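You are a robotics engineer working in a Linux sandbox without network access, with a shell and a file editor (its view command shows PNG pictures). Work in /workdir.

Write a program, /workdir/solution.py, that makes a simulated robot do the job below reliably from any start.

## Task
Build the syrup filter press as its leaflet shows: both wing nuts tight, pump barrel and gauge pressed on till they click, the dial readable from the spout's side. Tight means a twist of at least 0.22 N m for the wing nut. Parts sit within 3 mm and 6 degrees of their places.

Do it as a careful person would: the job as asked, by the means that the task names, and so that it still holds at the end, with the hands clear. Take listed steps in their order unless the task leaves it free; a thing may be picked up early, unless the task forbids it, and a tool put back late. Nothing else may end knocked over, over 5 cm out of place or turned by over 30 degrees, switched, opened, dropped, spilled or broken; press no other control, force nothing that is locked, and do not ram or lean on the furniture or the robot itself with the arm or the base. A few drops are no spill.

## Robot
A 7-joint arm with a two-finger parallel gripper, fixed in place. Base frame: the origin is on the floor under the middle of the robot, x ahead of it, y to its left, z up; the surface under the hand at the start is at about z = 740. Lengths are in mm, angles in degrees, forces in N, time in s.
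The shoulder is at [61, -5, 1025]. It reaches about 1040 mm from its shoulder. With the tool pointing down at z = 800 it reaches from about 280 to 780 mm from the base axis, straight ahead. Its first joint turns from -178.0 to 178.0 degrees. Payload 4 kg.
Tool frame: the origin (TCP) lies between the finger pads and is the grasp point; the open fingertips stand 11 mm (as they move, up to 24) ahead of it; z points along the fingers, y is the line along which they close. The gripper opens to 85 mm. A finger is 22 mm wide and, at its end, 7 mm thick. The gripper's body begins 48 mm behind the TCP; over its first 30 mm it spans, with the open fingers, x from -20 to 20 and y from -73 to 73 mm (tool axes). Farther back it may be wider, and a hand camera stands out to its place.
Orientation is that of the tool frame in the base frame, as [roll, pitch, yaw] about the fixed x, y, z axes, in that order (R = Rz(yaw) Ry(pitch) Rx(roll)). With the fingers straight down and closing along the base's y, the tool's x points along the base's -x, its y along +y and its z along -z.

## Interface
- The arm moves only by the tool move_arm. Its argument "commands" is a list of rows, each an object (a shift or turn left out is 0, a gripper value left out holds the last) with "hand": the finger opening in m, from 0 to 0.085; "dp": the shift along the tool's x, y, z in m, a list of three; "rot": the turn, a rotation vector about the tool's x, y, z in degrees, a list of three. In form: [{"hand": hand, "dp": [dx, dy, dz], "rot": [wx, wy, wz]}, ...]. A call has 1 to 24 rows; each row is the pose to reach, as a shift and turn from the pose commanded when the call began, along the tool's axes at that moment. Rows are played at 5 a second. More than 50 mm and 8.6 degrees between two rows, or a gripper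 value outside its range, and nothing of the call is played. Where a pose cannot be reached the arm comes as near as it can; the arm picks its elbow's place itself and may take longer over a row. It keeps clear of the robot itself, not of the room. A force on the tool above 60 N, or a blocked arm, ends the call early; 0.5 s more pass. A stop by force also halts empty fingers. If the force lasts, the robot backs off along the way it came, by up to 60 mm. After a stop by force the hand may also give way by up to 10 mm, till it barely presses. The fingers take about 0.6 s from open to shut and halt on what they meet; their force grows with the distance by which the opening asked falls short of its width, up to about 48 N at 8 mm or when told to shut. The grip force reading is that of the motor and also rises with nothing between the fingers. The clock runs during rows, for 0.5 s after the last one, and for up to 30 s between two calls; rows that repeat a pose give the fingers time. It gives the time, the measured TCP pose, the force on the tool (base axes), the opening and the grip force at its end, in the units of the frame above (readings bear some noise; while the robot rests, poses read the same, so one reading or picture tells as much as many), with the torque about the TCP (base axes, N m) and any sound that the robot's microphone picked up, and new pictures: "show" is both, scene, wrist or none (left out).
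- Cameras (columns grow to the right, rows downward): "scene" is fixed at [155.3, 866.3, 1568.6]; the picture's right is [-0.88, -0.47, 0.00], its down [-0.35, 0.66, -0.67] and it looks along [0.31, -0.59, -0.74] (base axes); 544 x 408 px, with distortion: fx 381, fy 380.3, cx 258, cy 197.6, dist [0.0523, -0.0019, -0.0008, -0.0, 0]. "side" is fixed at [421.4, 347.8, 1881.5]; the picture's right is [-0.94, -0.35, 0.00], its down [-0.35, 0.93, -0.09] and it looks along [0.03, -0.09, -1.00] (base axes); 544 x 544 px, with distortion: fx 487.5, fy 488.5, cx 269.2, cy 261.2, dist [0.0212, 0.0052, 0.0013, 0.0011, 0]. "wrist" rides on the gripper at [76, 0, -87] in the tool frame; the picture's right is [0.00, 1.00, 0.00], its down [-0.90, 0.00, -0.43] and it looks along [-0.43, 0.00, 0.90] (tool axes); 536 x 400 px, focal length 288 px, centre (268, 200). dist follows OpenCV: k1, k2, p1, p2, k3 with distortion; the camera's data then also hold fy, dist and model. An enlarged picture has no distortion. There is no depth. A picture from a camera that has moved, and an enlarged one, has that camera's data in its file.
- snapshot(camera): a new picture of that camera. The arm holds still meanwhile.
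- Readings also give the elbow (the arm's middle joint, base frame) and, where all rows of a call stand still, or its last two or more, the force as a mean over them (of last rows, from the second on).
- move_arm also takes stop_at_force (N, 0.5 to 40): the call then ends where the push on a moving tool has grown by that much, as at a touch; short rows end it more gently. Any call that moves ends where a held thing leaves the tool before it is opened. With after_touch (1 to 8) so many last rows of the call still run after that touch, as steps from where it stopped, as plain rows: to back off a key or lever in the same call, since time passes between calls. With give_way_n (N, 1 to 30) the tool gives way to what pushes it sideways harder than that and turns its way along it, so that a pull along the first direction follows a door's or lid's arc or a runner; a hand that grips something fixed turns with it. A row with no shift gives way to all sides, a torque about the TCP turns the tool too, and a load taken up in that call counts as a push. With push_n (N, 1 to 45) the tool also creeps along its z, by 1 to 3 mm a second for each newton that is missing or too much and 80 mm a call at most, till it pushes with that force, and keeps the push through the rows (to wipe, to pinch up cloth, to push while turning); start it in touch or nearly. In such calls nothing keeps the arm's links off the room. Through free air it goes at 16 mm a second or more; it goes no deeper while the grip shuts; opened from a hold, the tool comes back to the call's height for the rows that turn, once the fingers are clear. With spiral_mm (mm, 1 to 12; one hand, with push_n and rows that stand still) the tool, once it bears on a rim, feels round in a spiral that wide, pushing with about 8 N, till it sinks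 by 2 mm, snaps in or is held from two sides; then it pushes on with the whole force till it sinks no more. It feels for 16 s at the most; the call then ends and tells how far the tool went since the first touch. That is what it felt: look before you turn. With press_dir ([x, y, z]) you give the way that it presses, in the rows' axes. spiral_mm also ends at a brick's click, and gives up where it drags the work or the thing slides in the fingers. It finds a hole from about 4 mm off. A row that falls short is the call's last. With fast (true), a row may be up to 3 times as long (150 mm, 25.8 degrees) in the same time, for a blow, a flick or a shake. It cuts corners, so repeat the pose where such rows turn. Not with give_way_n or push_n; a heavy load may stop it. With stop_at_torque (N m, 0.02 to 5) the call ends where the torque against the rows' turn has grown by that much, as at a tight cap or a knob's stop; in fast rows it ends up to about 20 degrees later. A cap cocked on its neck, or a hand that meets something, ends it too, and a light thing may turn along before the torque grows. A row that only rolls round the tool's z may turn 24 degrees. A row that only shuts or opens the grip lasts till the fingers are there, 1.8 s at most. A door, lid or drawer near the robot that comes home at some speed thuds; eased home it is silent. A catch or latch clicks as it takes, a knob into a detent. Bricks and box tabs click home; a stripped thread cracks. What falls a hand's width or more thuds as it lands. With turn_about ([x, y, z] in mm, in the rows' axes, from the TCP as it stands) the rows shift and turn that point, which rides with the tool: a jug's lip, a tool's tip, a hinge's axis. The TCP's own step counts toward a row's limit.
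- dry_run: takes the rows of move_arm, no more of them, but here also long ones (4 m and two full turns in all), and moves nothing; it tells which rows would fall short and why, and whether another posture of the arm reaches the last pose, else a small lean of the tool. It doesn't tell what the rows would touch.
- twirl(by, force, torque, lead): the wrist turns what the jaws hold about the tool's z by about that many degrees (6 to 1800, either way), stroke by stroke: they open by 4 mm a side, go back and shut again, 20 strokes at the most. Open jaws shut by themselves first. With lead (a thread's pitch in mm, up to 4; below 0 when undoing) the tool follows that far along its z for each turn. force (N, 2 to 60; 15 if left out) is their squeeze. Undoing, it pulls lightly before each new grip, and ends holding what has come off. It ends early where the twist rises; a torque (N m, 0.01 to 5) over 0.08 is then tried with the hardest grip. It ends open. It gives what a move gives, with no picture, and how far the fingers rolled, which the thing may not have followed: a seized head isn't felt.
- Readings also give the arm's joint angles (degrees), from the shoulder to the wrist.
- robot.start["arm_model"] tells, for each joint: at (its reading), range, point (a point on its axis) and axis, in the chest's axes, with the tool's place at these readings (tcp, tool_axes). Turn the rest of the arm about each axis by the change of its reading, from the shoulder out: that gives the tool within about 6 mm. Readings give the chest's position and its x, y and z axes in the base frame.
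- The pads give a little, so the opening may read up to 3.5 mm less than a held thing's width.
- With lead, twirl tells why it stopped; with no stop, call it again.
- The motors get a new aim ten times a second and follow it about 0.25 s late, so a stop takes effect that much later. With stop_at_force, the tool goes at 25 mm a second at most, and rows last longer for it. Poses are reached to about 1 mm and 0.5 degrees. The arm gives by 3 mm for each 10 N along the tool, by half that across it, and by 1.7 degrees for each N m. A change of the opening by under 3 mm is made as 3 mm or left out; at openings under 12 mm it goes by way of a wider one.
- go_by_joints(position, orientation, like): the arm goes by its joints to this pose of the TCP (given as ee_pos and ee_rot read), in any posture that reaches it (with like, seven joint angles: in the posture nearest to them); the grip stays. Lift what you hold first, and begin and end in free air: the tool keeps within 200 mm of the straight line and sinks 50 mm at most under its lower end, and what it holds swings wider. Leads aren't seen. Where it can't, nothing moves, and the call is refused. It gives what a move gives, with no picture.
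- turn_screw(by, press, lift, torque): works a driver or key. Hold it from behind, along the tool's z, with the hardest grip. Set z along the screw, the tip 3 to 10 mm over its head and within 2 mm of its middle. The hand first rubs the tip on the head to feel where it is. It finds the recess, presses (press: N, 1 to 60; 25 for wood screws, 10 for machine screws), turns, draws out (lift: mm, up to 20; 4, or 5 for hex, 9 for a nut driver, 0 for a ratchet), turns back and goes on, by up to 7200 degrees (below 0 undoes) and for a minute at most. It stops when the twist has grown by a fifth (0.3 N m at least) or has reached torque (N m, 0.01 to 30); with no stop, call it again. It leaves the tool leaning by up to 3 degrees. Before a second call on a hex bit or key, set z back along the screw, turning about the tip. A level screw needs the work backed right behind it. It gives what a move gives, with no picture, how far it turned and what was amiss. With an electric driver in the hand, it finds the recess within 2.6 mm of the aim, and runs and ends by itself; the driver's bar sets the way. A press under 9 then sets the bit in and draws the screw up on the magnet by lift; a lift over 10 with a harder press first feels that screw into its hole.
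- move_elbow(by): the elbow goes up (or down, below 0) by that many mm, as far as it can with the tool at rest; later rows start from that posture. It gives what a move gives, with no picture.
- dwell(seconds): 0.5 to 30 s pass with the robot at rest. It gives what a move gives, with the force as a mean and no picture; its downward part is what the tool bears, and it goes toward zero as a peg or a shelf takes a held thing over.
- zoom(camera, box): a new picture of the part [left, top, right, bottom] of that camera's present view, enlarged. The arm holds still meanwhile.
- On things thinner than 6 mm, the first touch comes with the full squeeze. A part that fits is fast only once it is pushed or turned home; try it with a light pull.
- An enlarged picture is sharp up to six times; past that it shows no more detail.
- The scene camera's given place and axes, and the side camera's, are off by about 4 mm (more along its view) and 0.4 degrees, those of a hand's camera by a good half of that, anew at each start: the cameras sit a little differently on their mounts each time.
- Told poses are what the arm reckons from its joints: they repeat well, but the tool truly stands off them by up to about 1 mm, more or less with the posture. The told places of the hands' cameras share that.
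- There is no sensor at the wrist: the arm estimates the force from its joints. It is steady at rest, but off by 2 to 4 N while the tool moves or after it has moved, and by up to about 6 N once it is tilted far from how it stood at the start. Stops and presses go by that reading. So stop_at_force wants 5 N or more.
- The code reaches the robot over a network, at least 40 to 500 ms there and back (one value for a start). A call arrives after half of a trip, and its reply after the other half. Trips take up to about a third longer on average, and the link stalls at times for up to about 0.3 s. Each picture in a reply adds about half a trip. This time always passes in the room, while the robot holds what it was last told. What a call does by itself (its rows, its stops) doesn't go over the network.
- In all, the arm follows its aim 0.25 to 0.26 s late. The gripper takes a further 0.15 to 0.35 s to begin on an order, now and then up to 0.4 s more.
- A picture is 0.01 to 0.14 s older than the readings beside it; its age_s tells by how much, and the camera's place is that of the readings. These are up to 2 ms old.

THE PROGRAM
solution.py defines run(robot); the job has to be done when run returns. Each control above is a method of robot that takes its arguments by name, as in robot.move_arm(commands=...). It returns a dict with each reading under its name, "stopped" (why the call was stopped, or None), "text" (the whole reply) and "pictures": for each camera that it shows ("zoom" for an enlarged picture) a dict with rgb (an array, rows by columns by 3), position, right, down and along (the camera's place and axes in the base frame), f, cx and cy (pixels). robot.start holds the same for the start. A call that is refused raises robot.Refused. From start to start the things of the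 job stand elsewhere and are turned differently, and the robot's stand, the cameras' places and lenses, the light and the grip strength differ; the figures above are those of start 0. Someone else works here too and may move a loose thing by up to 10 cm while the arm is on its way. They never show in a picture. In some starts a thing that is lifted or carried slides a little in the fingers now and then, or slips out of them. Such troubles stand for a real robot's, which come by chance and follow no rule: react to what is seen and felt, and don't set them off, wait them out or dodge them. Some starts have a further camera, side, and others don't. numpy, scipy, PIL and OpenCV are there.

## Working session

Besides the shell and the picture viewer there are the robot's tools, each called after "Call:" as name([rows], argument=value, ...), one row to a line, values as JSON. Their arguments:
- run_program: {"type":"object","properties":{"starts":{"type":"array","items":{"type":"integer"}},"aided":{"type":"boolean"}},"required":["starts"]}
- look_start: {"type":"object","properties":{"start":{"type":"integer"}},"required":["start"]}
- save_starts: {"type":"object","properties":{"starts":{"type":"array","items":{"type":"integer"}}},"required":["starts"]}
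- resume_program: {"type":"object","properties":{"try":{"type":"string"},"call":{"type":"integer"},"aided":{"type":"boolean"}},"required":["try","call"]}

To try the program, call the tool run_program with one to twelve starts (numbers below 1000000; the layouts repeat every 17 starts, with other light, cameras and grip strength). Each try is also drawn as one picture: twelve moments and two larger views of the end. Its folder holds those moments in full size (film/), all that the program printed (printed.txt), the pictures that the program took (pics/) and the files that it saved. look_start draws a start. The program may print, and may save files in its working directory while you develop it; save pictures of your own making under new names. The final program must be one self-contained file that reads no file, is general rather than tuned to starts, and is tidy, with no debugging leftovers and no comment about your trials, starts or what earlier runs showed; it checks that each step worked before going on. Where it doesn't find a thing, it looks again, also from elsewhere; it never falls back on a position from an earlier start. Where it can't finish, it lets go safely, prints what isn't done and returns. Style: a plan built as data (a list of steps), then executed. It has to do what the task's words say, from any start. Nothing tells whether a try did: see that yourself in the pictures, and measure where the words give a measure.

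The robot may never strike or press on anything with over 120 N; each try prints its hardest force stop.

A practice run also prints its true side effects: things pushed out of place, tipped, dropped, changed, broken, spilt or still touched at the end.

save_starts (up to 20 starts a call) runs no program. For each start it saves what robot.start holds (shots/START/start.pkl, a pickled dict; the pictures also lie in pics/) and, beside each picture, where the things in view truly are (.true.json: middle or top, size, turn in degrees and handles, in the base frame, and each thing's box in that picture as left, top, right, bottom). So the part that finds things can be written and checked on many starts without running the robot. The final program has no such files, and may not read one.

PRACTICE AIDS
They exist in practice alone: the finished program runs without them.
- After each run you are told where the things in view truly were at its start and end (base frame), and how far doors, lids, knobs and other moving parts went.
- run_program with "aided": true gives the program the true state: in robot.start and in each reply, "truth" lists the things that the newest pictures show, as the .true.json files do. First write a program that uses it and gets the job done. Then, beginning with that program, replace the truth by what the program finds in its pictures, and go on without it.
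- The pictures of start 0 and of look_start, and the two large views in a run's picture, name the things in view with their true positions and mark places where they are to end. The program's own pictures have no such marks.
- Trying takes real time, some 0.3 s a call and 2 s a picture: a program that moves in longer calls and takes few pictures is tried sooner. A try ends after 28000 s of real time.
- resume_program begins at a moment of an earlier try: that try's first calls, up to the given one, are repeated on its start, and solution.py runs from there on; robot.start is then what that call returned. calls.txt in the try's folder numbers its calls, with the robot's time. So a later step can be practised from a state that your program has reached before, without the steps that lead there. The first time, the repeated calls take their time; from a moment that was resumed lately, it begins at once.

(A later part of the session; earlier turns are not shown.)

```bash
cd /workdir && cat src/i_build.py; cat x_dev.py x_drop.py
```

```text
# ---------------------------------------------------------------- building

@dataclass(eq=False)
class Step:
    """A part, what it goes on, its place in that thing's frame, and what is done to it once it is on."""
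    name: str
    part: str
    base: str
    place: tuple
    finish: tuple = ()


PLAN = [
    Step("first pad", "pad", "stand", (0, 0, 50)),
    Step("first frame", "frame", "stand", (0, 0, 55)),
    Step("second pad", "pad", "stand", (0, 0, 67)),
    Step("waffle plate", "waffle", "stand", (0, 0, 72)),
    Step("third pad", "pad", "stand", (0, 0, 84)),
    Step("second frame", "frame", "stand", (0, 0, 89)),
    Step("fourth pad", "pad", "stand", (0, 0, 101)),
    Step("head plate", "head", "stand", (0, 0, 106)),
    Step("first wing nut", "nut", "stand", (ROD_X, 0, 121), ("screw_down",)),
    Step("second wing nut", "nut", "stand", (-ROD_X, 0, 121), ("screw_down", "tighten_nuts")),
    Step("gauge", "gauge", "head", (GAUGE_X, 0, 15), ("press_home",)),
    Step("pump barrel", "barrel", "head", (PUMP_X, 0, 16), ("press_home",)),
    Step("plunger", "plunger", "barrel", (0, 0, 17.5)),
]

# How each kind of part may be turned in its place, and how far above that place it may rest before it is finished.
YAWS = {"pad": (0, 180), "frame": (0, 180), "waffle": (0, 180), "head": (0,), "gauge": (0,)}
REST = {"nut": 7.0, "gauge": 2.5, "barrel": 4.0}
# The height of the guide that a base offers: the rods, the nipples, the barrel's mouth.
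GUIDE_TOP = {"stand": ROD_TOP, "head": 27.3, "barrel": 80.0}
PRESS_OPENING = {"gauge": 14.0, "barrel": 23.0}
MOST_PUSH = 45  # N; beyond that, the arm's own give has to provide the force
KEY_TWIST = 0.42  # N m; well above the 0.22 that make a wing nut tight, as the reading is coarse
TRIES = 12
STAND_DOUBT = [3, 3, 1, 0.2, 0.2, 2]


class Builder(Handler):
    """Carries out the steps of the plan."""

    def __init__(self, robot):
        super().__init__(robot)
        self.parts, self.clicks_before = {}, 0

    def prepare(self):
        arm = self.arm
        arm.grip(85)
        self.go(shift(z=max(0, TABLE + 400 - arm.tool[2, 3])) @ arm.tool)
        if not arm.calibrate():
            self.go(arm.tool @ spin(z=30))
            arm.calibrate()
        log("mount", arm.mount[:3, 3], turn_of(arm.mount))
        self.survey(SURVEYS[0])

    def perform(self, step):
        """Does the step, from whatever state an earlier try at it has left."""
        if self.scene.stand.state == MISSING:
            self.locate(self.scene.stand)
        if step not in self.parts:
            spare = [thing for thing in self.scene.things if thing.kind == step.part and thing not in self.parts.values()]
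            self.parts[step] = max(spare, key=self.urgency)
        for begun, thing in self.parts.items():
            if thing.state != BUILT:
                self.put(begun)
        for action in step.finish:
            getattr(self, action)(step)

    def urgency(self, thing):
        """Of like parts, one that leans on something goes first; a missing one goes last."""
        if thing.state == MISSING:
            return -np.inf
        return (thing.tilt if thing.kind in PLATES else -thing.tilt) - length(thing.middle - self.scene.stand.middle) / 200

    def base_of(self, step):
        return next(thing for thing in self.scene.things if thing.kind == step.base)

    def seats(self, step):
        """The poses in which the step's part may end."""
        place = carry(self.base_of(step).frame, step.place)
        yaw = heading(self.scene.stand.frame[:3, 0])
        return np.array([pose(place) @ spin(z=yaw + turn) for turn in YAWS.get(step.part, range(0, 360, 15))])

    def nearest_seat(self, step, frame):
        return min(self.seats(step), key=lambda seat: apart(seat, frame)[1])

    def sits(self, step, rest=0.0):
        """Whether the step's part was last seen in its place, or at most by rest above it."""
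        thing = self.parts[step]
        seat = self.nearest_seat(step, thing.frame)
        x, y, z = (thing.frame - seat)[:3, 3]
        turn = apart(seat, thing.frame)[1] if step.part in YAWS else thing.tilt
        log("sits", step.name, np.array([x, y, z]), turn, thing.tilt)
        return np.hypot(x, y) < 4 and -4 < z < rest + 4 and turn < (4.5 if step.part in YAWS else 8)

    # putting a part on

    def put(self, step):
        """Brings the part to its place, by way of the table if it has to be stood up first."""
        thing = self.parts[step]
        for _ in range(10):
            if not self.held:
                picture = self.locate(thing)
                if thing.kind == "gauge":
                    thing.frame = dial_up(thing.frame, picture)
                if self.sits(step, REST.get(step.part, 0)):
                    thing.frame = self.nearest_seat(step, thing.frame) if step.part in PLATES else levelled(thing.frame)
                    thing.state = BUILT
                    return
                if not (self.take(thing, picture, self.seats(step)) or self.clear_beside(thing)):
                    self.push_clear(thing)
                    continue
            ready = self.held is thing and self.pinch.firm
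            seat = self.choose_goal(self.seats(step), seating=True) if ready else None
            if seat is None:
                self.set_down()
            else:
                self.put_on(step, seat)
        raise Trouble(f"the {step.name} does not stay in its place")

    def either_side(self, tool, offsets):
        """The tool pose shifted each way by the first of the offsets that is within reach; the nearer side first."""
        sides = []
        for way in (-1, 1):
            options = np.array([tool @ shift(y=way * offset) for offset in offsets])
            sides += list(options[np.isfinite(strain(self.arm.chain, options)[1])][:1])
        return sorted(sides or [tool], key=lambda side: apart(side, self.arm.tool)[0])

    def put_on(self, step, seat):
        """Lines the held part up with its guide, slides it down and lets go."""
        scene, base, entry = self.scene, self.base_of(step), GUIDE_TOP[step.base] - step.place[2]
        hover = shift(z=entry + 24) @ seat @ inverse(self.in_hand)
        pictures, close_ups = [], []
        for side in self.either_side(hover, (135, 110, 85) if step.part in PLATES else (70, 40)):
            self.travel(side)
            pictures.append(self.snap(scene.stand))
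            close_ups += [self.snap(base)] if base is not scene.stand else []
        scene.measure(scene.stand, pictures, STAND_DOUBT)
        if close_ups:
            scene.measure(base, close_ups, [1, 1, 1, 0.3, 0.3, 1])
        seat, self.clicks_before = self.nearest_seat(step, seat), self.arm.clicks
        self.travel(shift(z=entry + 20) @ seat @ inverse(self.in_hand))
        if not self.measure_held():
            self.set_down()
            return
        for height in (12, 6, 3):
            self.bring(shift(z=entry + height) @ seat, stride=5, stop_at_force=10)
        log("over", (self.held.frame - seat)[:3, 3] - [0, 0, entry], turn_of(self.held.frame @ inverse(seat)), self.arm.force)
        self.slide_down(seat, 10 if step.part in PLATES else REST.get(step.part, 0) + 2)
        self.let_go()
        self.go(above(self.arm.tool, 12), above(self.arm.tool, 70), stride=12)

    def slide_down(self, seat, slack):
        """Lowers the held part till it is within slack of the seat; where it catches, the hand feels its way."""
        arm, seat = self.arm, seat.copy()
        for _ in range(4):
            stopped = self.bring(shift(z=-3) @ seat, stride=4, stop_at_force=12)
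            log("slide", why(stopped), (self.held.frame - seat)[:3, 3], arm.force)
            if (self.held.frame - seat)[2, 3] < slack:
                return
            reply = arm.push(12, spiral_mm=3, press_dir=list(-arm.tool[2, :3]))
            log("spiral", str(reply["stopped"])[18:50], (arm.tool @ self.in_hand - seat)[:3, 3], arm.force)
            seat[:2, 3] = (arm.tool @ self.in_hand)[:2, 3]
        raise Trouble(f"the {self.held.kind} does not slide down")

    # finishing

    def look_again(self, step):
        """Draws the hand up and measures the stand and the step's part."""
        scene, thing = self.scene, self.parts[step]
        self.go(above(self.arm.tool, 15), stride=8)
        self.go(shift(z=thing.corners[:, 2].max() + 75 - self.arm.tool[2, 3]) @ self.arm.tool)
        scene.measure(scene.stand, [self.snap(scene.stand)], STAND_DOUBT)
        turns = range(0, 180, 15) if step.part == "nut" else (0,)
        scene.measure(thing, [self.snap(thing, 12)], [0.7, 0.7, 3, 1, 1, 8], turns)

    def straddle(self, step, turn, opening, tips):
        """Lowers the open fingers round the nut, their line at turn to its wings, till the tips are that high on it."""
        arm, nut = self.arm, self.parts[step]
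        place = [*self.seats(step)[0, :2, 3], nut.frame[2, 3] + tips + fingertip(opening)]
        tools = np.array([downward(place, heading(nut.frame[:3, 1]) + turn + half) for half in (0, 180)])
        joints, cost = strain(arm.chain, tools)
        tool = tools[np.argmin(cost + np.abs(joints[:, 6] - 80) / 50)]  # the last joint needs room to turn
        arm.opening = opening
        self.travel(above(tool, 45))
        self.go(above(tool, 25))
        stopped = arm.move(tool, stride=3, stop_at_force=8)
        log("straddle", why(stopped), (arm.tool - tool)[:3, 3], arm.joints[6])
        if apart(arm.tool, tool)[0] > 2.5:
            raise Trouble("the fingers did not get round the wing nut")

    def screw_down(self, step):
        """Spins the nut down its rod till it bears on the head plate."""
        for _ in range(8):
            self.straddle(step, 0, 48, 10)
            stopped = self.arm.call("twirl", by=1800, force=25, torque=0.3, lead=1.25)["stopped"]
            log("twirl", stopped, self.arm.reading.get("fingers rolled"), self.arm.joints[6], self.arm.width)
            self.arm.grip(max(self.arm.width, 48))
            self.look_again(step)
            if self.sits(step) and stopped:
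                return
        raise Trouble(f"the {step.name} does not screw down")

    def tighten_nuts(self, _):
        for step in self.parts:
            if step.part == "nut" and not any(self.tighten(step) for _ in range(6)):
                raise Trouble(f"the {step.name} does not get tight")

    def tighten(self, step):
        """Turns the nut by one stroke with the fingers as a key against its wings; returns whether it is tight."""
        arm = self.arm
        self.straddle(step, 90, 21, 6)
        start, twists = arm.tool, [0.0]
        for turn in range(28, 120, 3):
            arm.move(start @ spin(z=turn))
            twists.append(arm.reading["wrist_torque"][2])
            if min(twists[-2:]) > KEY_TWIST:
                break
        log("key", turn, np.array(twists) * 10)
        arm.grip(32)
        self.look_again(step)
        return min(twists[-2:]) > KEY_TWIST and self.sits(step)

    def press_home(self, step):
        """Presses on the part's top with the fingertips, harder and harder, till it clicks."""
        arm, thing = self.arm, self.parts[step]
        arm.opening = PRESS_OPENING[step.part]
        top = [*self.seats(step)[0, :2, 3], thing.corners[:, 2].max() + fingertip(arm.opening)]
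        yaw = heading(self.scene.stand.frame[:3, 0])
        tool = shift(z=-15) @ self.easiest([shift(z=15) @ downward(top, yaw + half) for half in (0, 180)], 0.0, (0,))[0]
        self.travel(shift(z=25) @ tool)
        self.go(shift(z=8) @ tool)
        stopped = arm.move(shift(z=-5) @ tool, stride=2, stop_at_force=6)
        log("touch", why(stopped), (arm.tool - tool)[:3, 3], arm.force)
        for force in range(10, 60, 5):
            if arm.clicks > self.clicks_before or apart(arm.tool, tool)[0] > 8:
                break
            if force <= MOST_PUSH:
                arm.push(force)
            else:
                arm.rows([shift(z=1.5)] * 4)
            log("push", force, (arm.tool - tool)[:3, 3], arm.force, arm.width)
        for _ in range(2):  # the first move does little more than take the push off
            arm.move(shift(z=20) @ tool, stride=8)
        log("up", (arm.tool - tool)[:3, 3], arm.force, arm.width)
        arm.grip(60)
        self.look_again(step)
        if not (arm.clicks > self.clicks_before and self.sits(step)):
            raise Trouble(f"the {step.name} did not click home")

    def leave(self):
        """Puts down whatever is still held and takes the hand well away from everything."""
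        self.recover()
        if self.held:
            self.set_down()
        self.travel(self.raised(self.arm.tool, TABLE + 320)[0])


def attempt(builder, action, *arguments):
    """Tries the action till it works; returns what went wrong last if it never does."""
    problem = None
    for _ in range(TRIES):
        try:
            if problem:
                builder.recover()
            action(*arguments)
            return None
        except (Trouble, builder.arm.robot.Refused) as trouble:
            problem = trouble
            log("TROUBLE", trouble)
    return problem


def run(robot):
    builder = Builder(robot)
    dev_start(builder)
    problem, left = attempt(builder, builder.prepare), list(PLAN)
    while left and not problem:
        log("=====", left[0].name)
        problem = attempt(builder, builder.perform, left[0])
        if not problem:
            left.pop(0)
            checkpoint(builder, len(PLAN) - len(left))
    attempt(builder, builder.leave)
    if problem:
        print(f"Stopped, as {problem}. Not done: {', '.join(step.name for step in left)}.")
    else:
        print("The filter press is built.")
import pickle as _pk, time as _tm
_B=[None]
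def log(*a):
    def f(x):
        if isinstance(x,np.ndarray): return '['+' '.join('%.1f'%v for v in x.ravel())+']'
        if isinstance(x,(float,np.floating)): return '%.2f'%x
        return str(x)
    open('log.txt','a').write('%5.0f '%(_B[0].arm.reading['clock'] if _B[0] else 0)+' '.join(map(f,a))+'\n')
_N=[0]
def _name(s): return next((k for k,v in SHAPES.items() if v is s),'')
def _pack(picture):
    return dict(png=cv2.imencode('.jpg',picture.rgb,[1,96,cv2.IMWRITE_JPEG_SAMPLING_FACTOR,cv2.IMWRITE_JPEG_SAMPLING_FACTOR_444])[1],f=picture.f,centre=picture.centre,camera=picture.camera,tool=picture.hand[0][1] if picture.hand else np.eye(4),width=_B[0].arm.width,hue=_B[0].arm.hue,
       screens=[(_name(s),F,m) for s,F,m in picture.screens if _name(s)])
def keep(picture,shape,frame):
    _N[0]+=1
    _pk.dump(dict(_pack(picture),kind=_name(shape),frame=frame,clock=_B[0].arm.reading['clock']),open('k%03d.pkl'%_N[0],'wb'))
    with open('log.txt','rb+') as f: f.seek(-1,2); f.write(b' k%d\n'%_N[0])
def keep_all(pictures,scene):
    _N[0]+=1
    _pk.dump(dict(pics=[_pack(p) for p in pictures],things=[(t.kind,t.frame,t.state) for t in scene.things]),open('s%03d.pkl'%_N[0],'wb')); log('stock s%d'%_N[0],[t.kind for t in scene.things if t.state==MISSING])
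_CALLS=[0]
_call=Arm.call
def _counted(self,control,**a):
    r=_call(self,control,**a); _CALLS[0]+=1
    if r.get('heard'): log('   HEARD',r.get('heard'))
    s=r.get('stopped')
    if s and why(s)!='TOUCH' and control!='twirl' and 'spiral_mm' not in a: log('   STOP',control,s[:150])
    return r
Arm.call=_counted
def why(s): return 'TOUCH' if s and 'as much as was asked' in s else s
def dev_start(b): _B[0]=b
def checkpoint(h,name):
    a=h.arm; th=h.scene.things
    st=dict(things=[(t.kind,t.frame,t.state) for t in th],mount=a.mount,hue=a.hue,opening=a.opening,reading={k:v for k,v in a.reading.items() if k not in('pictures','truth','text','arm_model')},
        view=dict(shape=a.view.rgb.shape,f=a.view.f,cx=a.view.centre[0]+.5,cy=a.view.centre[1]+.5),chain=a.chain.__dict__,held=th.index(h.held) if h.held else None,in_hand=h.in_hand,pinch=h.pinch.__dict__ if h.pinch else None,calls=_CALLS[0],
        parts={PLAN.index(s):th.index(t) for s,t in h.parts.items()},extra={k:v for k,v in h.__dict__.items() if k not in('arm','scene','held','pinch','in_hand','parts')})
    _pk.dump(st,open('cp_%s.pkl'%name,'wb')); log('CHECKPOINT',name,'call',_CALLS[0],'cpu %.0f'%_tm.process_time())
def restore(robot,blob):
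    import zlib,base64
    st=_pk.loads(zlib.decompress(base64.b64decode(blob)))
    _init=Arm.__init__; Arm.__init__=lambda s,r:None; h=Builder(robot); Arm.__init__=_init; a=h.arm; _B[0]=h
    a.robot=robot; a.reading=dict(st['reading']); a.reading.update(robot.start); a.chain=Chain.__new__(Chain); a.chain.__dict__=st['chain']; a.opening=st['opening']; a.mount=st['mount']; a.hue=st['hue']; a.aim=a.tool; a.clicks=0
    a.view=Picture(dict(st['view'],rgb=np.zeros(st['view']['shape'],'u1')),np.eye(4))
    th=h.scene.things
    for t,(k,F,s) in zip(th,st['things']): t.frame,t.state=F,s
    h.held=None if st['held'] is None else th[st['held']]; h.in_hand=st['in_hand']; h.pinch=Pinch(**st['pinch']) if st['pinch'] else None; _CALLS[0]=st['calls']
    h.parts={PLAN[i]:th[j] for i,j in st['parts'].items()}
    return h

_rec=Handler.recover; _T=[0]
def _recover(self):
    _rec(self); _T[0]+=1; checkpoint(self,'t%d'%_T[0])
Handler.recover=_recover
def go_on(builder,first,last=99):
    for step in PLAN[first:last]:
        log("=====",step.name); problem=attempt(builder,builder.perform,step)
        if problem: print('stopped at',step.name,problem); return
        checkpoint(builder,PLAN.index(step)+1)
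    attempt(builder,builder.leave)
_plain=Arm.call
_D=dict(rnd=None,count={},n=0)
def _dropping(self,control,**a):
    b=_B[0]
    if b and b.held and control in('move_arm','go_by_joints') and 'push_n' not in a and self.width>self.opening+3:
        if _D['rnd'] is None: _D['rnd']=np.random.default_rng(int(abs(self.joints).sum()*1000))
        rnd=_D['rnd']; secs=7 if control=='go_by_joints' else len(a['commands'])/5
        low=carry(self.tool@b.in_hand,b.held.shape.corners)[:,2].min()
        if 'stop_at_force' in a: secs*=.3
        if _D['count'].get(id(b.held),0)<(2 if b.held.kind!='nut' else 1) and rnd.random()<secs/11:
            _D['count'][id(b.held)]=_D['count'].get(id(b.held),0)+1; _D['n']+=1
            wide=min(85,self.width+7)/1000; shut=self.opening/1000
            if control=='go_by_joints':
                q=self.joints+(np.array(a['like'])-self.joints)*rnd.uniform(.1,1); T=self.chain.forward(q)[0][0]
                try: _plain(self,control,position=list(T[:3,3]),orientation=list(Rotation.from_matrix(T[:3,:3]).as_euler('xyz',degrees=True)),like=list(q))
                except self.robot.Refused: pass
                _plain(self,'move_arm',commands=[dict(hand=wide)])
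            else:
                k=rnd.integers(len(a['commands'])); rows=[dict(r,hand=wide) if i>=k else r for i,r in enumerate(a['commands'][:k+3])]
                _plain(self,control,**dict(a,commands=rows)); _plain(self,'move_arm',commands=[dict(hand=wide)])
            log('DROP',_D['n'],b.held.kind,carry(self.tool@b.in_hand,b.held.shape.middle))
            _plain(self,'move_arm',commands=[dict(hand=wide)]*4)
            r=_plain(self,'move_arm',commands=[dict(hand=shut)]); return dict(r,stopped='test drop')
    return _plain(self,control,**a)
Arm.call=_dropping
for _s in PLAN:
    if _s.part=='nut': _s.finish=()
```

```bash
cd /workdir && cat kv.py t_m.py t_k.py dg.sh lg.sh; ls runs | tail -20; grep -n "gauge" runs/021_start46/log.txt | tail -40
```

```text
from dev import *
load('a_base','b_shapes','c_kin','d_pic','e_find','g_plan')
# kv.py run n n n ... [p] [cN] [sN] ; a survey: kv.py run S12
a=sys.argv[1:]; run=sorted(glob.glob('runs/*'+a[0]))[-1]
cols=[int(x[1:]) for x in a if x[0]=='c' and x[1:].isdigit()]; s=[int(x[1:]) for x in a[1:] if x[0]=='s' and x[1:].isdigit()]
if a[1][0]=='S':
    d=pickle.load(open('%s/s%03d.pkl'%(run,int(a[1][1:])),'rb')); pics=[unpack(p) for p in d['pics']]
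    draw_all(pics[0::2]+pics[1::2],[Thing(*t) for t in d['things'] if t[2] in('loose','built')])
else: show(['%s/k%03d.pkl'%(run,int(x)) for x in a[1:] if x.isdigit()],cols=cols[0] if cols else 3,size=(s[0],s[0]*400//536) if s else None,pads='p' in a,raw='r' in a)
# t_m.py run:n,n,n ... : picture with overlay + mask of the right colours
from dev import *
load('a_base','b_shapes','c_kin','d_pic','e_find','g_plan')
top,bot=[],[]
for a in sys.argv[1:]:
    r,ns=a.split(':'); run=sorted(glob.glob('runs/*'+r))[-1]
    for n in ns.split(','):
        p,d=kept('%s/k%03d.pkl'%(run,int(n))); S=SHAPES[d['kind']]; F,e=fit(S,d['frame'],[p],[1,1,1,1,1,1]); c,b=agreement(S,F,[p]); dr=p.drawing(S,F)
        im=overlay(p,[(S,F,(255,0,0))]); cv2.putText(im,'%s e%.2f c%.2f'%(n,e,c),(4,22),0,.8,(0,0,255),2); top.append(im); s=''
        for i,col in enumerate(COLOURS):
            m=cv2.erode(np.uint8(dr==i),np.ones((5,5)))>0
            if m.sum()>50: s+=' %s %.2f '%(col,p.coloured(col)[m].mean())+' '.join('%.2f..%.2f'%tuple(np.percentile(p.hues[m][:,j],(10,90))) for j in range(3))+';'
        print(r,n,s)
sheet(top,cols=4,size=(402,300))
# full search on kept pictures: t_k.py run n [n..]   (joint with a+b)
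from dev import *
load('a_base','b_shapes','c_kin','d_pic','e_find','g_plan')
run=sorted(glob.glob('runs/*'+sys.argv[1]))[-1]; ims=[]
for n in sys.argv[2:]:
    K=[kept('%s/k%03d.pkl'%(run,int(i))) for i in n.split('+')]; d=K[-1][1]; P=[k[0] for k in K]; k=d['kind']; mid=carry(d['frame'],SHAPES[k].middle)
    S=Search(k,SHAPES[k],P,Relief([])); t0=time.time(); R=[(S.sharpened(F),F) for F in S.guesses(lambda p:length((p-mid)[:2])<80)+[d['frame']]]
    print(n,k,'%.1fs'%(time.time()-t0))
    for (m,F),G0 in R: print('   %.2f'%m,F[:3,3],'%.1f'%angle(F[:3,2],UP),' from',G0[:3,3],'%.0f'%angle(G0[:3,2],UP))
    ims+=[overlay(p,[(SHAPES[k],max(R,key=lambda r:r[0][0])[0][1],(255,0,0))]) for p in P]
sheet(ims,cols=3,size=(420,313))
#!/bin/bash
# dg.sh RUN_startK from to [n]: condensed log
awk -v a=$2 -v b=$3 '$1>=a && $1<=b' runs/$1/log.txt | grep -v "  tray\|push down\|CHECKPOINT\|measure\|test drop\| over \|HEARD thud" | awk '!/search/ || /k[0-9]+$/' | sed 's/ True slant/ T/;s/ False slant/ F/;s/first wing nut/nut/;s/second wing nut/nut/' | awk '/ grip /&&!/at grip/{g=$0;next} {if(g)print g; g=""; print}' | awk '!/ sits /' | cut -c1-105 | head -${4:-60}
#!/bin/bash
# lg.sh RUN : short digest of each start's log
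for d in runs/$1_*; do echo "## $d $(tail -1 $d/log.txt | cut -c1-6)s $(head -c 150 $d/printed.txt | tr '\n' ' ')"; awk '/=====/{s=$3" "$4} /TROUBLE|spiral|DROP|push [a-z]+ .*from|stock/{if($0!~/test drop/) print substr($0,1,110) " @" s}' $d/log.txt | head -${2:-12}; done
016_start20
016_start21
017_start22
017_start23
017_start25
017_start27
017_start30
018_start34
018_start38
018_start40
018_start41
018_start43
019_start38
020_start0
021_start45
021_start46
021_start47
021_start48
021_start49
021_start50
14:   29 search gauge 0.49 [520.3 45.6 748.4] 2.97
45:  129 search gauge 0.63 [521.5 44.8 746.5] 2.55
117:  332   gone gauge 0.34 [521.0 44.4 760.9]
119:  332 search gauge 0.45 [514.1 45.9 751.2] 54.72
127:  345 search gauge 0.64 [518.1 45.7 752.6] 56.23
212:  534 search gauge 0.74 [518.6 45.8 753.7] 56.93
247:  634 search gauge 0.70 [518.8 45.3 752.0] 57.32
264:  690 search gauge 0.65 [518.9 45.6 751.5] 56.59
463: 1249 ===== gauge
464: 1256 search gauge 0.71 [518.5 45.0 752.8] 58.35 k191 k192
466: 1256 sits gauge [24.6 -181.4 -109.5] 104.23 58.35
467: 1256 grip gauge 36 True slant 10.00 [6.8 4.7 28.3]
468: 1264 measure gauge 0.70 [0.2 0.1 0.4] [-0.5 1.0 0.7] k193
469: 1264 grip gauge 36 True slant 10.00 [6.9 4.5 28.3]
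470: 1266 measure gauge 0.65 [0.1 -0.6 -0.5] [-0.2 -0.3 -0.0] k194
473: 1274 held gauge 0.68 [0.3 0.3 0.4] [-0.2 1.4 0.2] k195
475: 1280 DROP 9 gauge [482.3 -5.6 875.6]
478: 1291 search gauge 0.35 [478.8 49.5 747.2] 4.75
479: 1291 search gauge 0.35 [478.8 49.5 747.2] 4.75
480: 1296 search gauge 0.31 [479.6 46.9 730.6] 1.64 k196 k197
481: 1301 search gauge 0.13 [480.0 47.3 732.2] 0.06 k198 k199
482: 1311 search gauge 0.35 [620.7 -123.3 747.7] 4.82
483: 1311 search gauge 0.35 [620.7 -123.3 747.7] 4.82
484: 1315 search gauge 0.12 [622.2 -125.1 748.8] 3.67 k200 k201
485: 1340 search gauge 0.29 [631.8 -131.1 748.6] 4.94
486: 1340 search gauge 0.29 [631.8 -131.1 748.6] 4.94
487: 1340 search gauge 0.29 [631.8 -131.1 748.6] 4.94
489: 1364 search gauge 0.09 [630.8 -130.9 745.0] 4.27 k203 k204
490: 1373 search gauge 0.32 [631.6 -130.5 746.3] 8.45
491: 1373 search gauge 0.32 [631.6 -130.5 746.3] 8.45
492: 1375 search gauge 0.16 [624.1 -130.7 747.2] 7.32 k205 k206
493: 1384 search gauge 0.20 [648.9 -133.4 760.7] 51.19
494: 1384 search gauge 0.20 [648.9 -133.4 760.7] 51.19
495: 1388 search gauge 0.25 [468.1 57.5 768.0] 85.07
496: 1388 search gauge 0.25 [468.1 57.5 768.0] 85.07
497: 1388 search gauge 0.11 [493.2 43.0 748.8] 4.14 k207 k208
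498: 1414 search gauge 0.20 [677.4 610.4 759.4] 57.77
499: 1414 search gauge 0.20 [677.4 610.4 759.4] 57.77
500: 1414 search gauge 0.20 [677.4 610.4 759.4] 57.77
```

```bash
cd /workdir && export OMP_NUM_THREADS=1 && python3 kv.py 021_start46 196 197 198 199 200 207 r c3 s420 && cp v/m.png v/m1.png; grep -n "gauge" runs/021_start49/log.txt | awk '$2>1400' | cut -c1-110 | grep -v "^[0-9]*: *[0-9]* search gauge [0-9.]* \[.*\] [0-9.]*$" | head -40; echo; grep -n "gauge" runs/021_start48/log.txt | awk '$2>1200' | cut -c1-110 | grep -v "^[0-9]*: *[0-9]* search gauge [0-9.]* \[.*\] [0-9.]*$" | head -40
```

```text
482: 1471 ===== gauge
483: 1480 search gauge 0.70 [513.9 358.4 746.3] 0.22 k185 k186
486: 1480 sits gauge [111.7 -48.1 -118.9] 171.03 0.22
487: 1480 grip gauge 36 True slant 0.22 [-0.0 -0.0 39.0]
488: 1485 measure gauge 0.72 [-0.0 0.0 -0.1] [0.0 -0.0 1.3] k187
489: 1485 grip gauge 36 True slant 0.24 [-0.0 -0.0 39.0]
490: 1487 measure gauge 0.80 [-0.1 0.1 -0.1] [0.0 0.0 -0.6] k188
493: 1494 held gauge 0.78 [-0.5 0.4 -0.1] [-0.3 -0.6 0.1] k189
495: 1503 DROP 11 gauge [467.7 350.4 945.7]
499: 1517 search gauge 0.27 [458.4 358.6 750.5] 8.20 k190 k191
500: 1526 search gauge 0.00 [458.4 358.6 750.5] 8.20 k192 k193
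502: 1536 search gauge 0.30 [459.5 359.1 743.0] 2.98 k194 k195
504: 1536 sits gauge [57.3 -47.4 -122.2] 167.71 2.98
505: 1536 grip gauge 36 True slant 30.13 [-6.7 1.8 33.2]
506: 1545 measure gauge 0.29 [-1.0 -1.6 -4.3] [-2.0 -0.9 -0.1] k196
507: 1545 push gauge -0.50 [-0.5 -0.9 0.0] 15 from [486.2 385.6 777.4] slant 30.00
510: 1572 search gauge 0.26 [450.8 344.2 744.8] 3.21 k197 k198
512: 1572 sits gauge [48.6 -62.4 -120.4] 123.35 3.21
513: 1572 grip gauge 36 True slant 30.10 [-3.7 -6.4 32.9]
514: 1575 measure gauge 0.29 [-1.7 1.5 -1.9] [0.4 1.1 0.0] k199
515: 1575 grip gauge 36 True slant 30.10 [-5.2 -5.2 33.0]
516: 1577 measure gauge 0.14 [1.1 -1.0 -0.5] [0.1 -0.1 -0.1] k200
517: 1577 TROUBLE the gauge is not where it was
521: 1594 search gauge 0.30 [447.0 348.1 745.4] 2.79 k201 k202
523: 1594 sits gauge [44.8 -58.4 -119.8] 82.10 2.79
524: 1594 grip gauge 36 True slant 30.00 [2.1 8.0 37.0]
525: 1602 measure gauge 0.26 [-0.4 -0.3 -0.8] [-0.3 0.4 0.4] k203
526: 1602 grip gauge 36 True slant 30.01 [2.1 8.0 37.0]
527: 1604 measure gauge 0.23 [1.8 -0.1 -0.2] [0.1 0.3 0.0] k204
530: 1611 held gauge 0.66 [5.6 -0.6 -10.4] [0.7 27.4 -0.7] k205
532: 1617 DROP 12 gauge [445.1 348.2 955.9]
537: 1637 search gauge 0.30 [527.3 293.5 736.1] 0.51 k206 k207
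538: 1643 search gauge 0.13 [529.7 292.6 735.0] 2.07 k208 k209
541: 1656 search gauge 0.20 [528.3 292.4 732.5] 1.15 k210 k211
546: 1699 search gauge 0.15 [527.5 292.6 732.0] 0.37 k213 k214
551: 1713 search gauge 0.22 [528.2 293.1 732.4] 0.81 k215 k216
556: 1731 search gauge 0.21 [527.1 292.6 731.6] 0.69 k217 k218
561: 1778 search gauge 0.15 [527.9 292.7 732.7] 0.39 k220 k221
566: 1792 search gauge 0.22 [527.6 292.7 732.2] 0.14 k222 k223
571: 1807 search gauge 0.22 [528.3 292.9 733.2] 0.71 k224 k225

632: 2041 ===== gauge
633: 2048 search gauge 0.70 [593.2 -14.6 745.3] 0.34 k252 k253
636: 2048 sits gauge [81.4 -215.4 -118.9] 42.30 0.34
637: 2048 grip gauge 36 True slant 0.05 [-0.0 -0.0 30.0]
638: 2057 measure gauge 0.71 [0.1 0.2 -0.4] [-0.0 -0.0 -0.1] k254
639: 2057 grip gauge 36 True slant 0.01 [-0.0 -0.0 30.0]
640: 2060 measure gauge 0.59 [-0.1 0.4 0.1] [0.2 0.1 -0.4] k255
643: 2067 held gauge 0.53 [-0.3 -0.1 -0.8] [0.1 -1.1 0.1] k256
645: 2077 DROP 16 gauge [548.8 224.8 917.2]
650: 2092 search gauge 0.42 [592.3 188.0 726.0] 0.96 k257 k258
651: 2098 search gauge 0.31 [592.5 188.0 767.3] 179.72 k259 k260
652: 2098 sits gauge [80.7 -12.7 -96.9] 179.82 179.72
653: 2098 grip gauge 36 True slant 10.00 [2.8 -1.6 3.3]
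654: 2103 measure gauge 0.44 [-0.0 0.1 -1.8] [-0.1 0.1 -0.5] k261
655: 2103 grip gauge 36 True slant 10.00 [2.8 -1.6 3.3]
656: 2106 measure gauge 0.39 [0.9 -0.4 -0.8] [0.2 0.3 0.1] k262
659: 2113 held gauge 0.38 [-0.4 -0.3 0.6] [-0.0 0.0 0.0] k263
660: 2117 held gauge 0.38 [-0.2 0.0 0.2] [0.0 -0.1 0.0] k264
661: 2119 DROP 17 gauge [623.9 130.1 764.6]
662: 2122 TROUBLE the gauge slipped out of the fingers
668: 2138 search gauge 0.15 [626.2 128.8 767.5] 179.88 k265 k266
673: 2152 search gauge 0.12 [626.3 129.1 768.0] 179.88 k267 k268
678: 2166 search gauge 0.12 [625.8 129.3 767.7] 179.90 k269 k270
683: 2215 search gauge 0.23 [626.1 129.1 767.1] 179.79 k272 k273
688: 2228 search gauge 0.18 [626.1 129.1 766.9] 179.66 k274 k275
691: 2243 search gauge 0.10 [610.2 129.2 747.8] 60.09 k276 k277
696: 2282   gone gauge 0.19 [628.4 132.5 754.2]
701: 2285 search gauge 0.24 [625.7 128.9 766.7] 179.67 k279 k280
706: 2301 search gauge 0.13 [625.9 129.6 767.8] 179.80 k281 k282
711: 2315 search gauge 0.14 [626.0 129.1 767.3] 179.96 k283 k284
712: 2315 TROUBLE the gauge was not found
718: 2329 search gauge 0.14 [625.9 129.0 766.7] 180.00 k285 k286
723: 2343 search gauge 0.17 [626.0 129.0 767.7] 179.91 k287 k288
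728: 2358 search gauge 0.13 [626.5 129.4 768.8] 179.85 k289 k290
733: 2405 search gauge 0.24 [626.2 128.6 768.3] 179.81 k292 k293
738: 2419 search gauge 0.14 [625.8 128.7 766.1] 179.94 k294 k295
741: 2436 search gauge 0.10 [631.5 125.5 738.1] 7.01 k296 k297
746: 2475   gone gauge 0.18 [629.4 132.1 756.2]
751: 2479 search gauge 0.25 [626.0 129.1 767.5] 179.86 k299 k300
752: 2479 sits gauge [114.2 -71.7 -96.7] 179.97 179.86
```

View /workdir/v/m1.png

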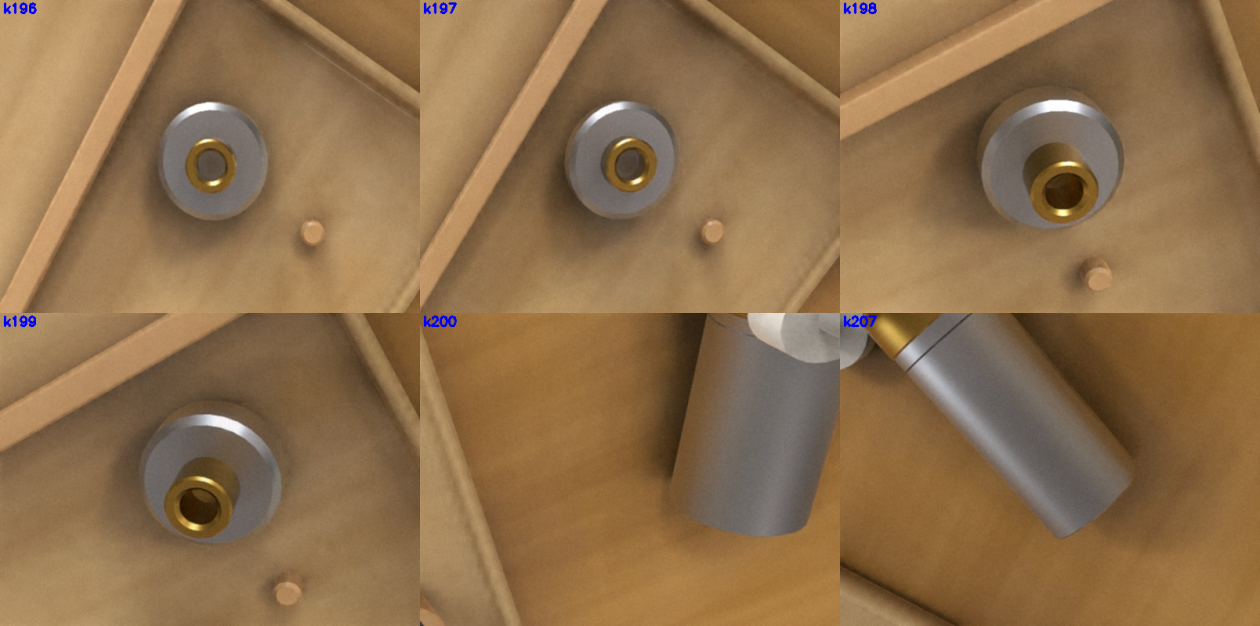

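```bash
cd /workdir && export OMP_NUM_THREADS=1 && python3 kv.py 021_start49 194 195 196 203 204 205 208 211 c4 s315 && cp v/m.png v/m1.png; python3 kv.py 021_start48 259 261 262 263 265 266 268 273 c4 s315 && cp v/m.png v/m2.png; python3 -c "
import cv2,numpy as np
cv2.imwrite('v/m1.png',np.vstack([cv2.imread('v/m1.png'),cv2.imread('v/m2.png')]))"; cat dev.py
```

```text
import glob,pickle,sys,time
import numpy as np, cv2
np.set_printoptions(precision=2,suppress=True,linewidth=170)
def load(*names):
    g=sys.modules['__main__'].__dict__
    for n in names: exec(compile(open(f'/workdir/src/{n}.py').read(),n,'exec'),g)
def datasets():
    out={}
    for f in sorted(glob.glob('/workdir/runs/00[67]_*/data.pkl')):
        out[int(f.split('start')[1].split('/')[0])]=f
    return dict(sorted(out.items()))
def data(f):
    d=pickle.load(open(f,'rb'))
    for p in d['pics']: p['rgb']=cv2.imdecode(p['png'],1)
    return d
def sheet(ims,out='/workdir/v/m.png',cols=4,size=None):
    if size: ims=[cv2.resize(i,size,interpolation=cv2.INTER_AREA) for i in ims]
    h=max(i.shape[0] for i in ims); w=max(i.shape[1] for i in ims)
    ims=[cv2.copyMakeBorder(i if i.ndim==3 else cv2.merge([i]*3),0,h-i.shape[0],0,w-i.shape[1],0) for i in ims]
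    while len(ims)%cols: ims.append(ims[0]*0)
    cv2.imwrite(out,np.vstack([np.hstack(ims[i:i+cols]) for i in range(0,len(ims),cols)])[...,::-1])
def rect(p,O,X,Y,w,h,s):
    u,v=np.meshgrid((np.arange(int(w*s))/s-w/2),(h/2-np.arange(int(h*s))/s))
    P=np.array(O)+u[...,None]*np.array(X)+v[...,None]*np.array(Y)
    q=(P-p['position'])@np.array([p['right'],p['down'],p['along']]).T
    im=cv2.remap(p['rgb'],(p['cx']-.5+p['f']*q[...,0]/q[...,2]).astype('f4'),(p['cy']-.5+p['f']*q[...,1]/q[...,2]).astype('f4'),cv2.INTER_CUBIC)
    for x in np.arange(-(w//10)*5,w/2,5):
        for y in np.arange(-(h//10)*5,h/2,5):
            cv2.circle(im,(int((x+w/2)*s),int((h/2-y)*s)),2 if x%10==0 and y%10==0 else 1,(0,0,255) if x and y else (255,0,0),-1)
    return im
NAMES={'filter press stand':'stand','filter pad':'pad','open frame':'frame','waffle plate':'waffle','head plate':'head','wing nut':'nut','pressure gauge':'gauge','pump barrel':'barrel','pump plunger':'plunger','filter press leaflet':'leaflet','press plate tray':'tray','filter pad tray':'tray'}
def G(): return sys.modules['__main__']
def truepose(t):
    g=G(); k=NAMES[t['name']]
    R=g.spin(z=t['yaw'])@g.spin(x=90 if t['tilt']>60 else 0)
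    return g.pose(t['centre'])@R@g.pose(-g.SHAPES[k].middle)
def overlay(pic,items,crop=None,scale=1):
    g=G(); im=cv2.resize(pic.rgb,None,fx=scale,fy=scale,interpolation=cv2.INTER_CUBIC); allp=[]
    for shape,frame,col in items:
        pts,_,_=shape.outline(g.carry(g.inverse(frame),pic.camera[:3,3])); pts=g.carry(frame,pts); pts=pts[pic.shows(pts)]
        px=(pic.project(pts)[0]+.5)*scale-.5; allp.append(px)
        for u,v in px: cv2.circle(im,(int(round(u*8)),int(round(v*8))),5,col,-1,cv2.LINE_AA,3)
    if crop:
        px=np.vstack(allp)
        if len(px):
            a=np.maximum(px.min(0)-crop,0).astype(int); b=(px.max(0)+crop).astype(int); im=im[a[1]:b[1],a[0]:b[0]]
    return im
def unpack(d):
    g=G(); w=round(d['width'])
    p=g.Picture(dict(rgb=cv2.imdecode(d['png'],1),f=d['f'],cx=d['centre'][0]+.5,cy=d['centre'][1]+.5),d['camera'],[(g.fingers(w),d['tool'],1.0),(g.hand(w,True),d['tool'],2.0)])
    p.screens=p.hand+[(g.SHAPES[k],F,m) for k,F,m in d['screens']]; p.balance(d["hue"][-2:])
    return p
def kept(f):
    d=pickle.load(open(f,'rb')); return unpack(d),d
def show(files,cols=3,size=None,pads=False,raw=False):
    g=G(); ims=[]
    for f in files:
        p,d=kept(f); im=overlay(p,[(g.SHAPES[d['kind']],d['frame'],(255,0,0))] if d['kind'] and not raw else [])
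        if pads: p.screens=[]; p.rgb=im; im=overlay(p,[(g.finger_pads(d['width']),d['tool'],(0,255,0))])
        cv2.putText(im,f[-8:-4],(4,16),0,.55,(0,0,255),2); ims.append(im)
    sheet(ims,cols=cols,size=size)
def told(p,C=np.eye(4)):
    g=G(); return g.Picture(p,g.pose(p['position'],g.Rotation.from_matrix(np.transpose([p['right'],p['down'],p['along']])).as_matrix())@C)
def draw_all(pics,things,cols=5,size=(400,298),out='/workdir/v/m.png'):
    g=G(); ims=[]
    for p in pics:
        sc=p.screens; p.screens=[]; im=overlay(p,[(t.shape,t.frame,(255,0,255) if 'tray' in t.kind else (0,0,255) if t.kind=='leaflet' else (255,0,0)) for t in things]); p.screens=sc
        for t in things:
            px,z=p.project(t.middle)
            if z>0 and np.abs(px).max()<1000: cv2.putText(im,t.kind,(int(px[0])-20,int(px[1])),0,.6,(0,255,255),2)
        ims.append(im)
    sheet(ims,cols=cols,size=size,out=out)
```

View /workdir/v/m1.png

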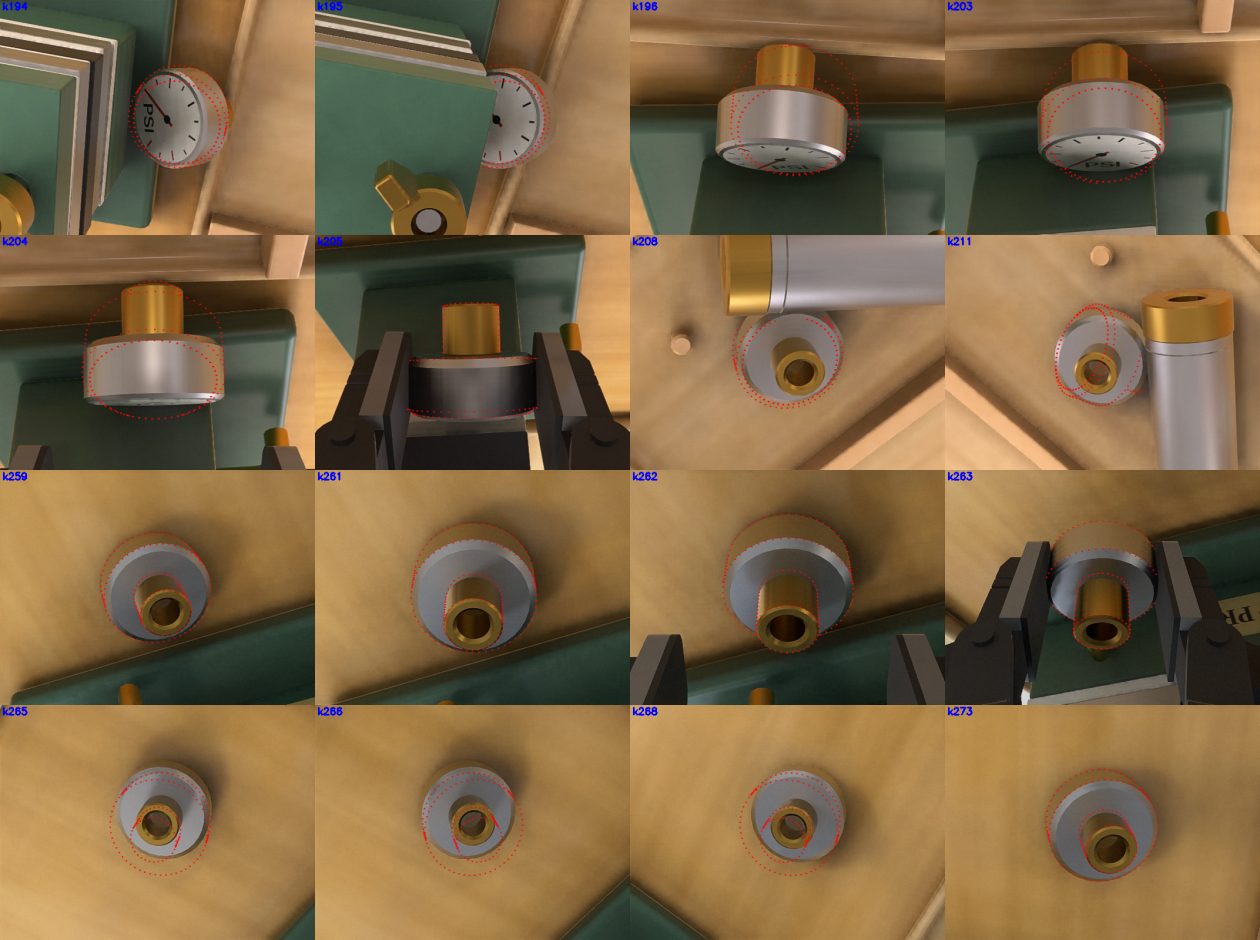

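```bash
cd /workdir && for d in runs/01[5678]_*; do echo "## $d $(tail -1 $d/log.txt | cut -c1-6)"; awk '/ gripped /{t=$1} / grip /&&!/at grip/{k=$3} /STOP/&&/(left|slip|leaves|no longer)/{print "  ",k,"grip at",t,"lost",$1, $3}' $d/log.txt; done 2>/dev/null | paste -sd' ' | sed 's/## /\n/g'; grep -h STOP runs/018_*/log.txt | cut -c7-150 | sort | uniq -c | sort -rn | head -5; echo; ./dg.sh 021_start50 1950 2250 40
```

```text
runs/015_start0  1254  
runs/015_start1  1288  
runs/015_start2  1157     pad grip at 213 lost 446 move_arm 
runs/015_start3  1791     the grip at 1040 lost 1406 move_arm    the grip at 1040 lost 1474 move_arm    the grip at 1040 lost 1538 move_arm    the grip at 1040 lost 1543 move_arm    the grip at 1040 lost 1636 move_arm    the grip at 1040 lost 1702 move_arm    the grip at 1040 lost 1791 move_arm 
runs/016_start17   140  
runs/016_start18  2098     nut grip at 1398 lost 1439 move_arm 
runs/016_start19  1617     pad grip at 186 lost 193 go_by_joints    pad grip at 325 lost 344 move_arm    nut grip at 862 lost 898 move_arm    nut grip at 964 lost 965 move_arm    nut grip at 1167 lost 1169 move_arm 
runs/016_start20   288     frame grip at 131 lost 141 move_arm 
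runs/016_start21   235  
runs/017_start22   535  
runs/017_start23  2726  
runs/017_start25  1544     the grip at 1053 lost 1350 move_arm 
runs/017_start27  2755     gauge grip at 1558 lost 1599 move_arm 
runs/017_start30  3003     the grip at 967 lost 1253 move_arm 
runs/018_start34  2203  
runs/018_start38   255     pad grip at 178 lost 184 move_arm 
runs/018_start40  2178     pad grip at 328 lost 334 go_by_joints    nut grip at 978 lost 998 move_arm    barrel grip at 1453 lost 1454 move_arm 
runs/018_start41   865  
runs/018_start43   164     pad grip at 83 lost 90 move_arm
      2    STOP move_arm stopped in row 5: the held thing left the tool; the commanded pose is now the measured one
      1    STOP move_arm stopped in row 9: the held thing left the tool; the commanded pose is now the measured one
      1    STOP move_arm stopped in row 4: the held thing left the tool; the commanded pose is now the measured one
      1    STOP move_arm stopped in row 4: the force on the tool passed its limit at 60 N (the readings are from after the stop); the commanded pose is 
      1    STOP go_by_joints the held thing left the tool; the commanded pose is now the measured one

 1955 held nut 0.75 [0.2 -0.1 -0.4] [0.4 -0.4 0.4] k305
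 1960 down None [-0.1 0.4 -3.7] [-2.0 1.4 0.4] slant 60.72
 1970   gone nut 0.47 [534.9 302.4 755.4]
 1973 search nut 0.65 [535.9 295.8 745.4] 1.06 k306 k307
 1980 grip nut 38 T 0.22 [-0.0 0.2 28.8]
 1987 at grip None [0.1 0.5 0.1] [-2.9 -1.0 -0.1] room 6.33
 1988 gripped 37.90 50.20 [-1.7 -0.2 -0.1]
 1990 held nut 0.75 [-1.1 0.3 1.6] [0.6 0.3 -0.4] k310
 1999 held nut 0.77 [0.7 0.0 -0.8] [0.1 0.6 0.2] k312
 2006 slide TOUCH [0.4 -0.6 3.9] [-2.1 -0.9 2.4]
 2013 search nut 0.71 [523.3 72.4 868.1] 0.52 k313 k314
 2013 ===== gauge
 2020 search gauge 0.69 [533.1 -68.8 745.8] 0.26 k315 k316
 2024 grip gauge 36 T 0.17 [0.1 0.0 39.0]
 2031 at grip None [0.4 -0.5 2.0] [-1.2 -1.8 -1.5] room 1.94
 2033 gripped 36.00 49.70 [-1.5 -1.7 0.9]
 2034 held gauge 0.81 [-0.4 -0.4 0.2] [-0.0 -0.5 0.2] k319
 2046 held gauge 0.79 [0.2 -0.1 -0.3] [0.1 0.1 0.2] k322
 2053 slide TOUCH [0.1 -0.2 2.2] [-1.0 -1.8 2.6]
 2061 search gauge 0.75 [435.3 75.9 863.7] 0.59 k323 k324
 2068 touch TOUCH [1.0 0.2 -0.5] [-1.7 -0.8 2.3]
 2069 push 10 [1.0 0.2 -0.7] [-3.2 -1.1 9.7] 14.40
 2071 push 15 [1.3 0.3 -0.9] [-4.6 -1.3 16.0] 14.40
 2072 push 20 [1.3 0.3 -0.9] [-5.6 -1.5 20.1] 14.40
 2074    HEARD snap
 2074 push 25 [1.0 0.4 -1.9] [-7.9 -1.8 26.0] 14.40
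 2077 up [0.7 0.3 13.8] [-2.6 -0.7 1.0] 14.40
 2081 ===== pump barrel
 2088 search barrel 0.28 [658.0 -172.4 757.0] 91.68 k327 k328
 2098 grip barrel 33 T 30.00 [-0.8 9.8 65.5]
 2100 TROUBLE the barrel is not where it was
 2120 search barrel 0.24 [658.0 -172.8 760.1] 94.54 k331 k332
 2132 search barrel 0.27 [656.9 -172.6 760.2] 94.41 k333 k334
 2143 grip barrel 33 T 30.00 [0.3 9.9 65.6]
 2145 TROUBLE the barrel is not where it was
 2165 search barrel 0.26 [658.7 -172.8 760.7] 94.61 k337 k338
 2173 grip barrel 33 T 30.00 [-1.0 9.8 65.5]
 2175 TROUBLE the barrel is not where it was
 2196 search barrel 0.26 [658.6 -172.9 760.2] 94.78 k341 k342
 2205 grip barrel 33 T 30.00 [-0.1 9.9 65.6]
```

```bash
cd /workdir && export OMP_NUM_THREADS=1 && python3 t_m.py 021_start50:327,328,329,330,331,333,334,337; python3 kv.py 021_start50 327 328 329 330 c4 s315
```

```text
021_start50 327  steel 0.82 -0.28..0.02 -0.25..-0.03 0.14..0.51; brass 0.95 -0.55..-0.10 -0.02..0.23 -0.84..-0.17;
021_start50 328  steel 0.83 -0.32..0.40 -0.26..-0.02 0.12..0.53; black 0.75 -0.66..-0.33 -0.15..-0.04 0.21..0.40; brass 0.49 -0.47..0.37 -0.26..0.13 -0.43..0.52;
021_start50 329  grey 0.30 -0.42..0.05 -0.23..0.03 -0.04..0.49; steel 0.87 -0.23..0.51 -0.27..-0.06 0.24..0.53; black 0.51 -2.33..-1.83 -0.22..-0.05 0.28..0.44; brass 0.20 -0.35..0.56 -0.27..0.03 -0.21..0.52;
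021_start50 330  grey 0.24 -0.40..-0.10 -0.20..0.03 -0.03..0.45; steel 0.85 -0.27..0.36 -0.26..-0.06 0.26..0.52; black 0.66 -2.36..-1.46 -0.21..-0.04 0.26..0.44; brass 0.01 -0.26..0.41 -0.27..-0.05 0.18..0.53;
021_start50 331  steel 0.81 -0.36..0.45 -0.26..-0.01 0.11..0.53; brass 0.57 -0.41..0.32 -0.25..0.09 -0.35..0.50;
021_start50 333  steel 0.89 -0.29..0.10 -0.25..-0.08 0.28..0.52; brass 0.76 -0.51..0.19 -0.24..0.16 -0.43..0.50;
021_start50 334  steel 0.91 -0.29..0.42 -0.26..-0.09 0.31..0.53; brass 0.58 -0.44..0.36 -0.25..0.10 -0.35..0.52;
021_start50 337  steel 0.87 -0.24..0.45 -0.26..-0.06 0.23..0.53; brass 0.57 -0.36..0.38 -0.25..0.11 -0.35..0.52;
```

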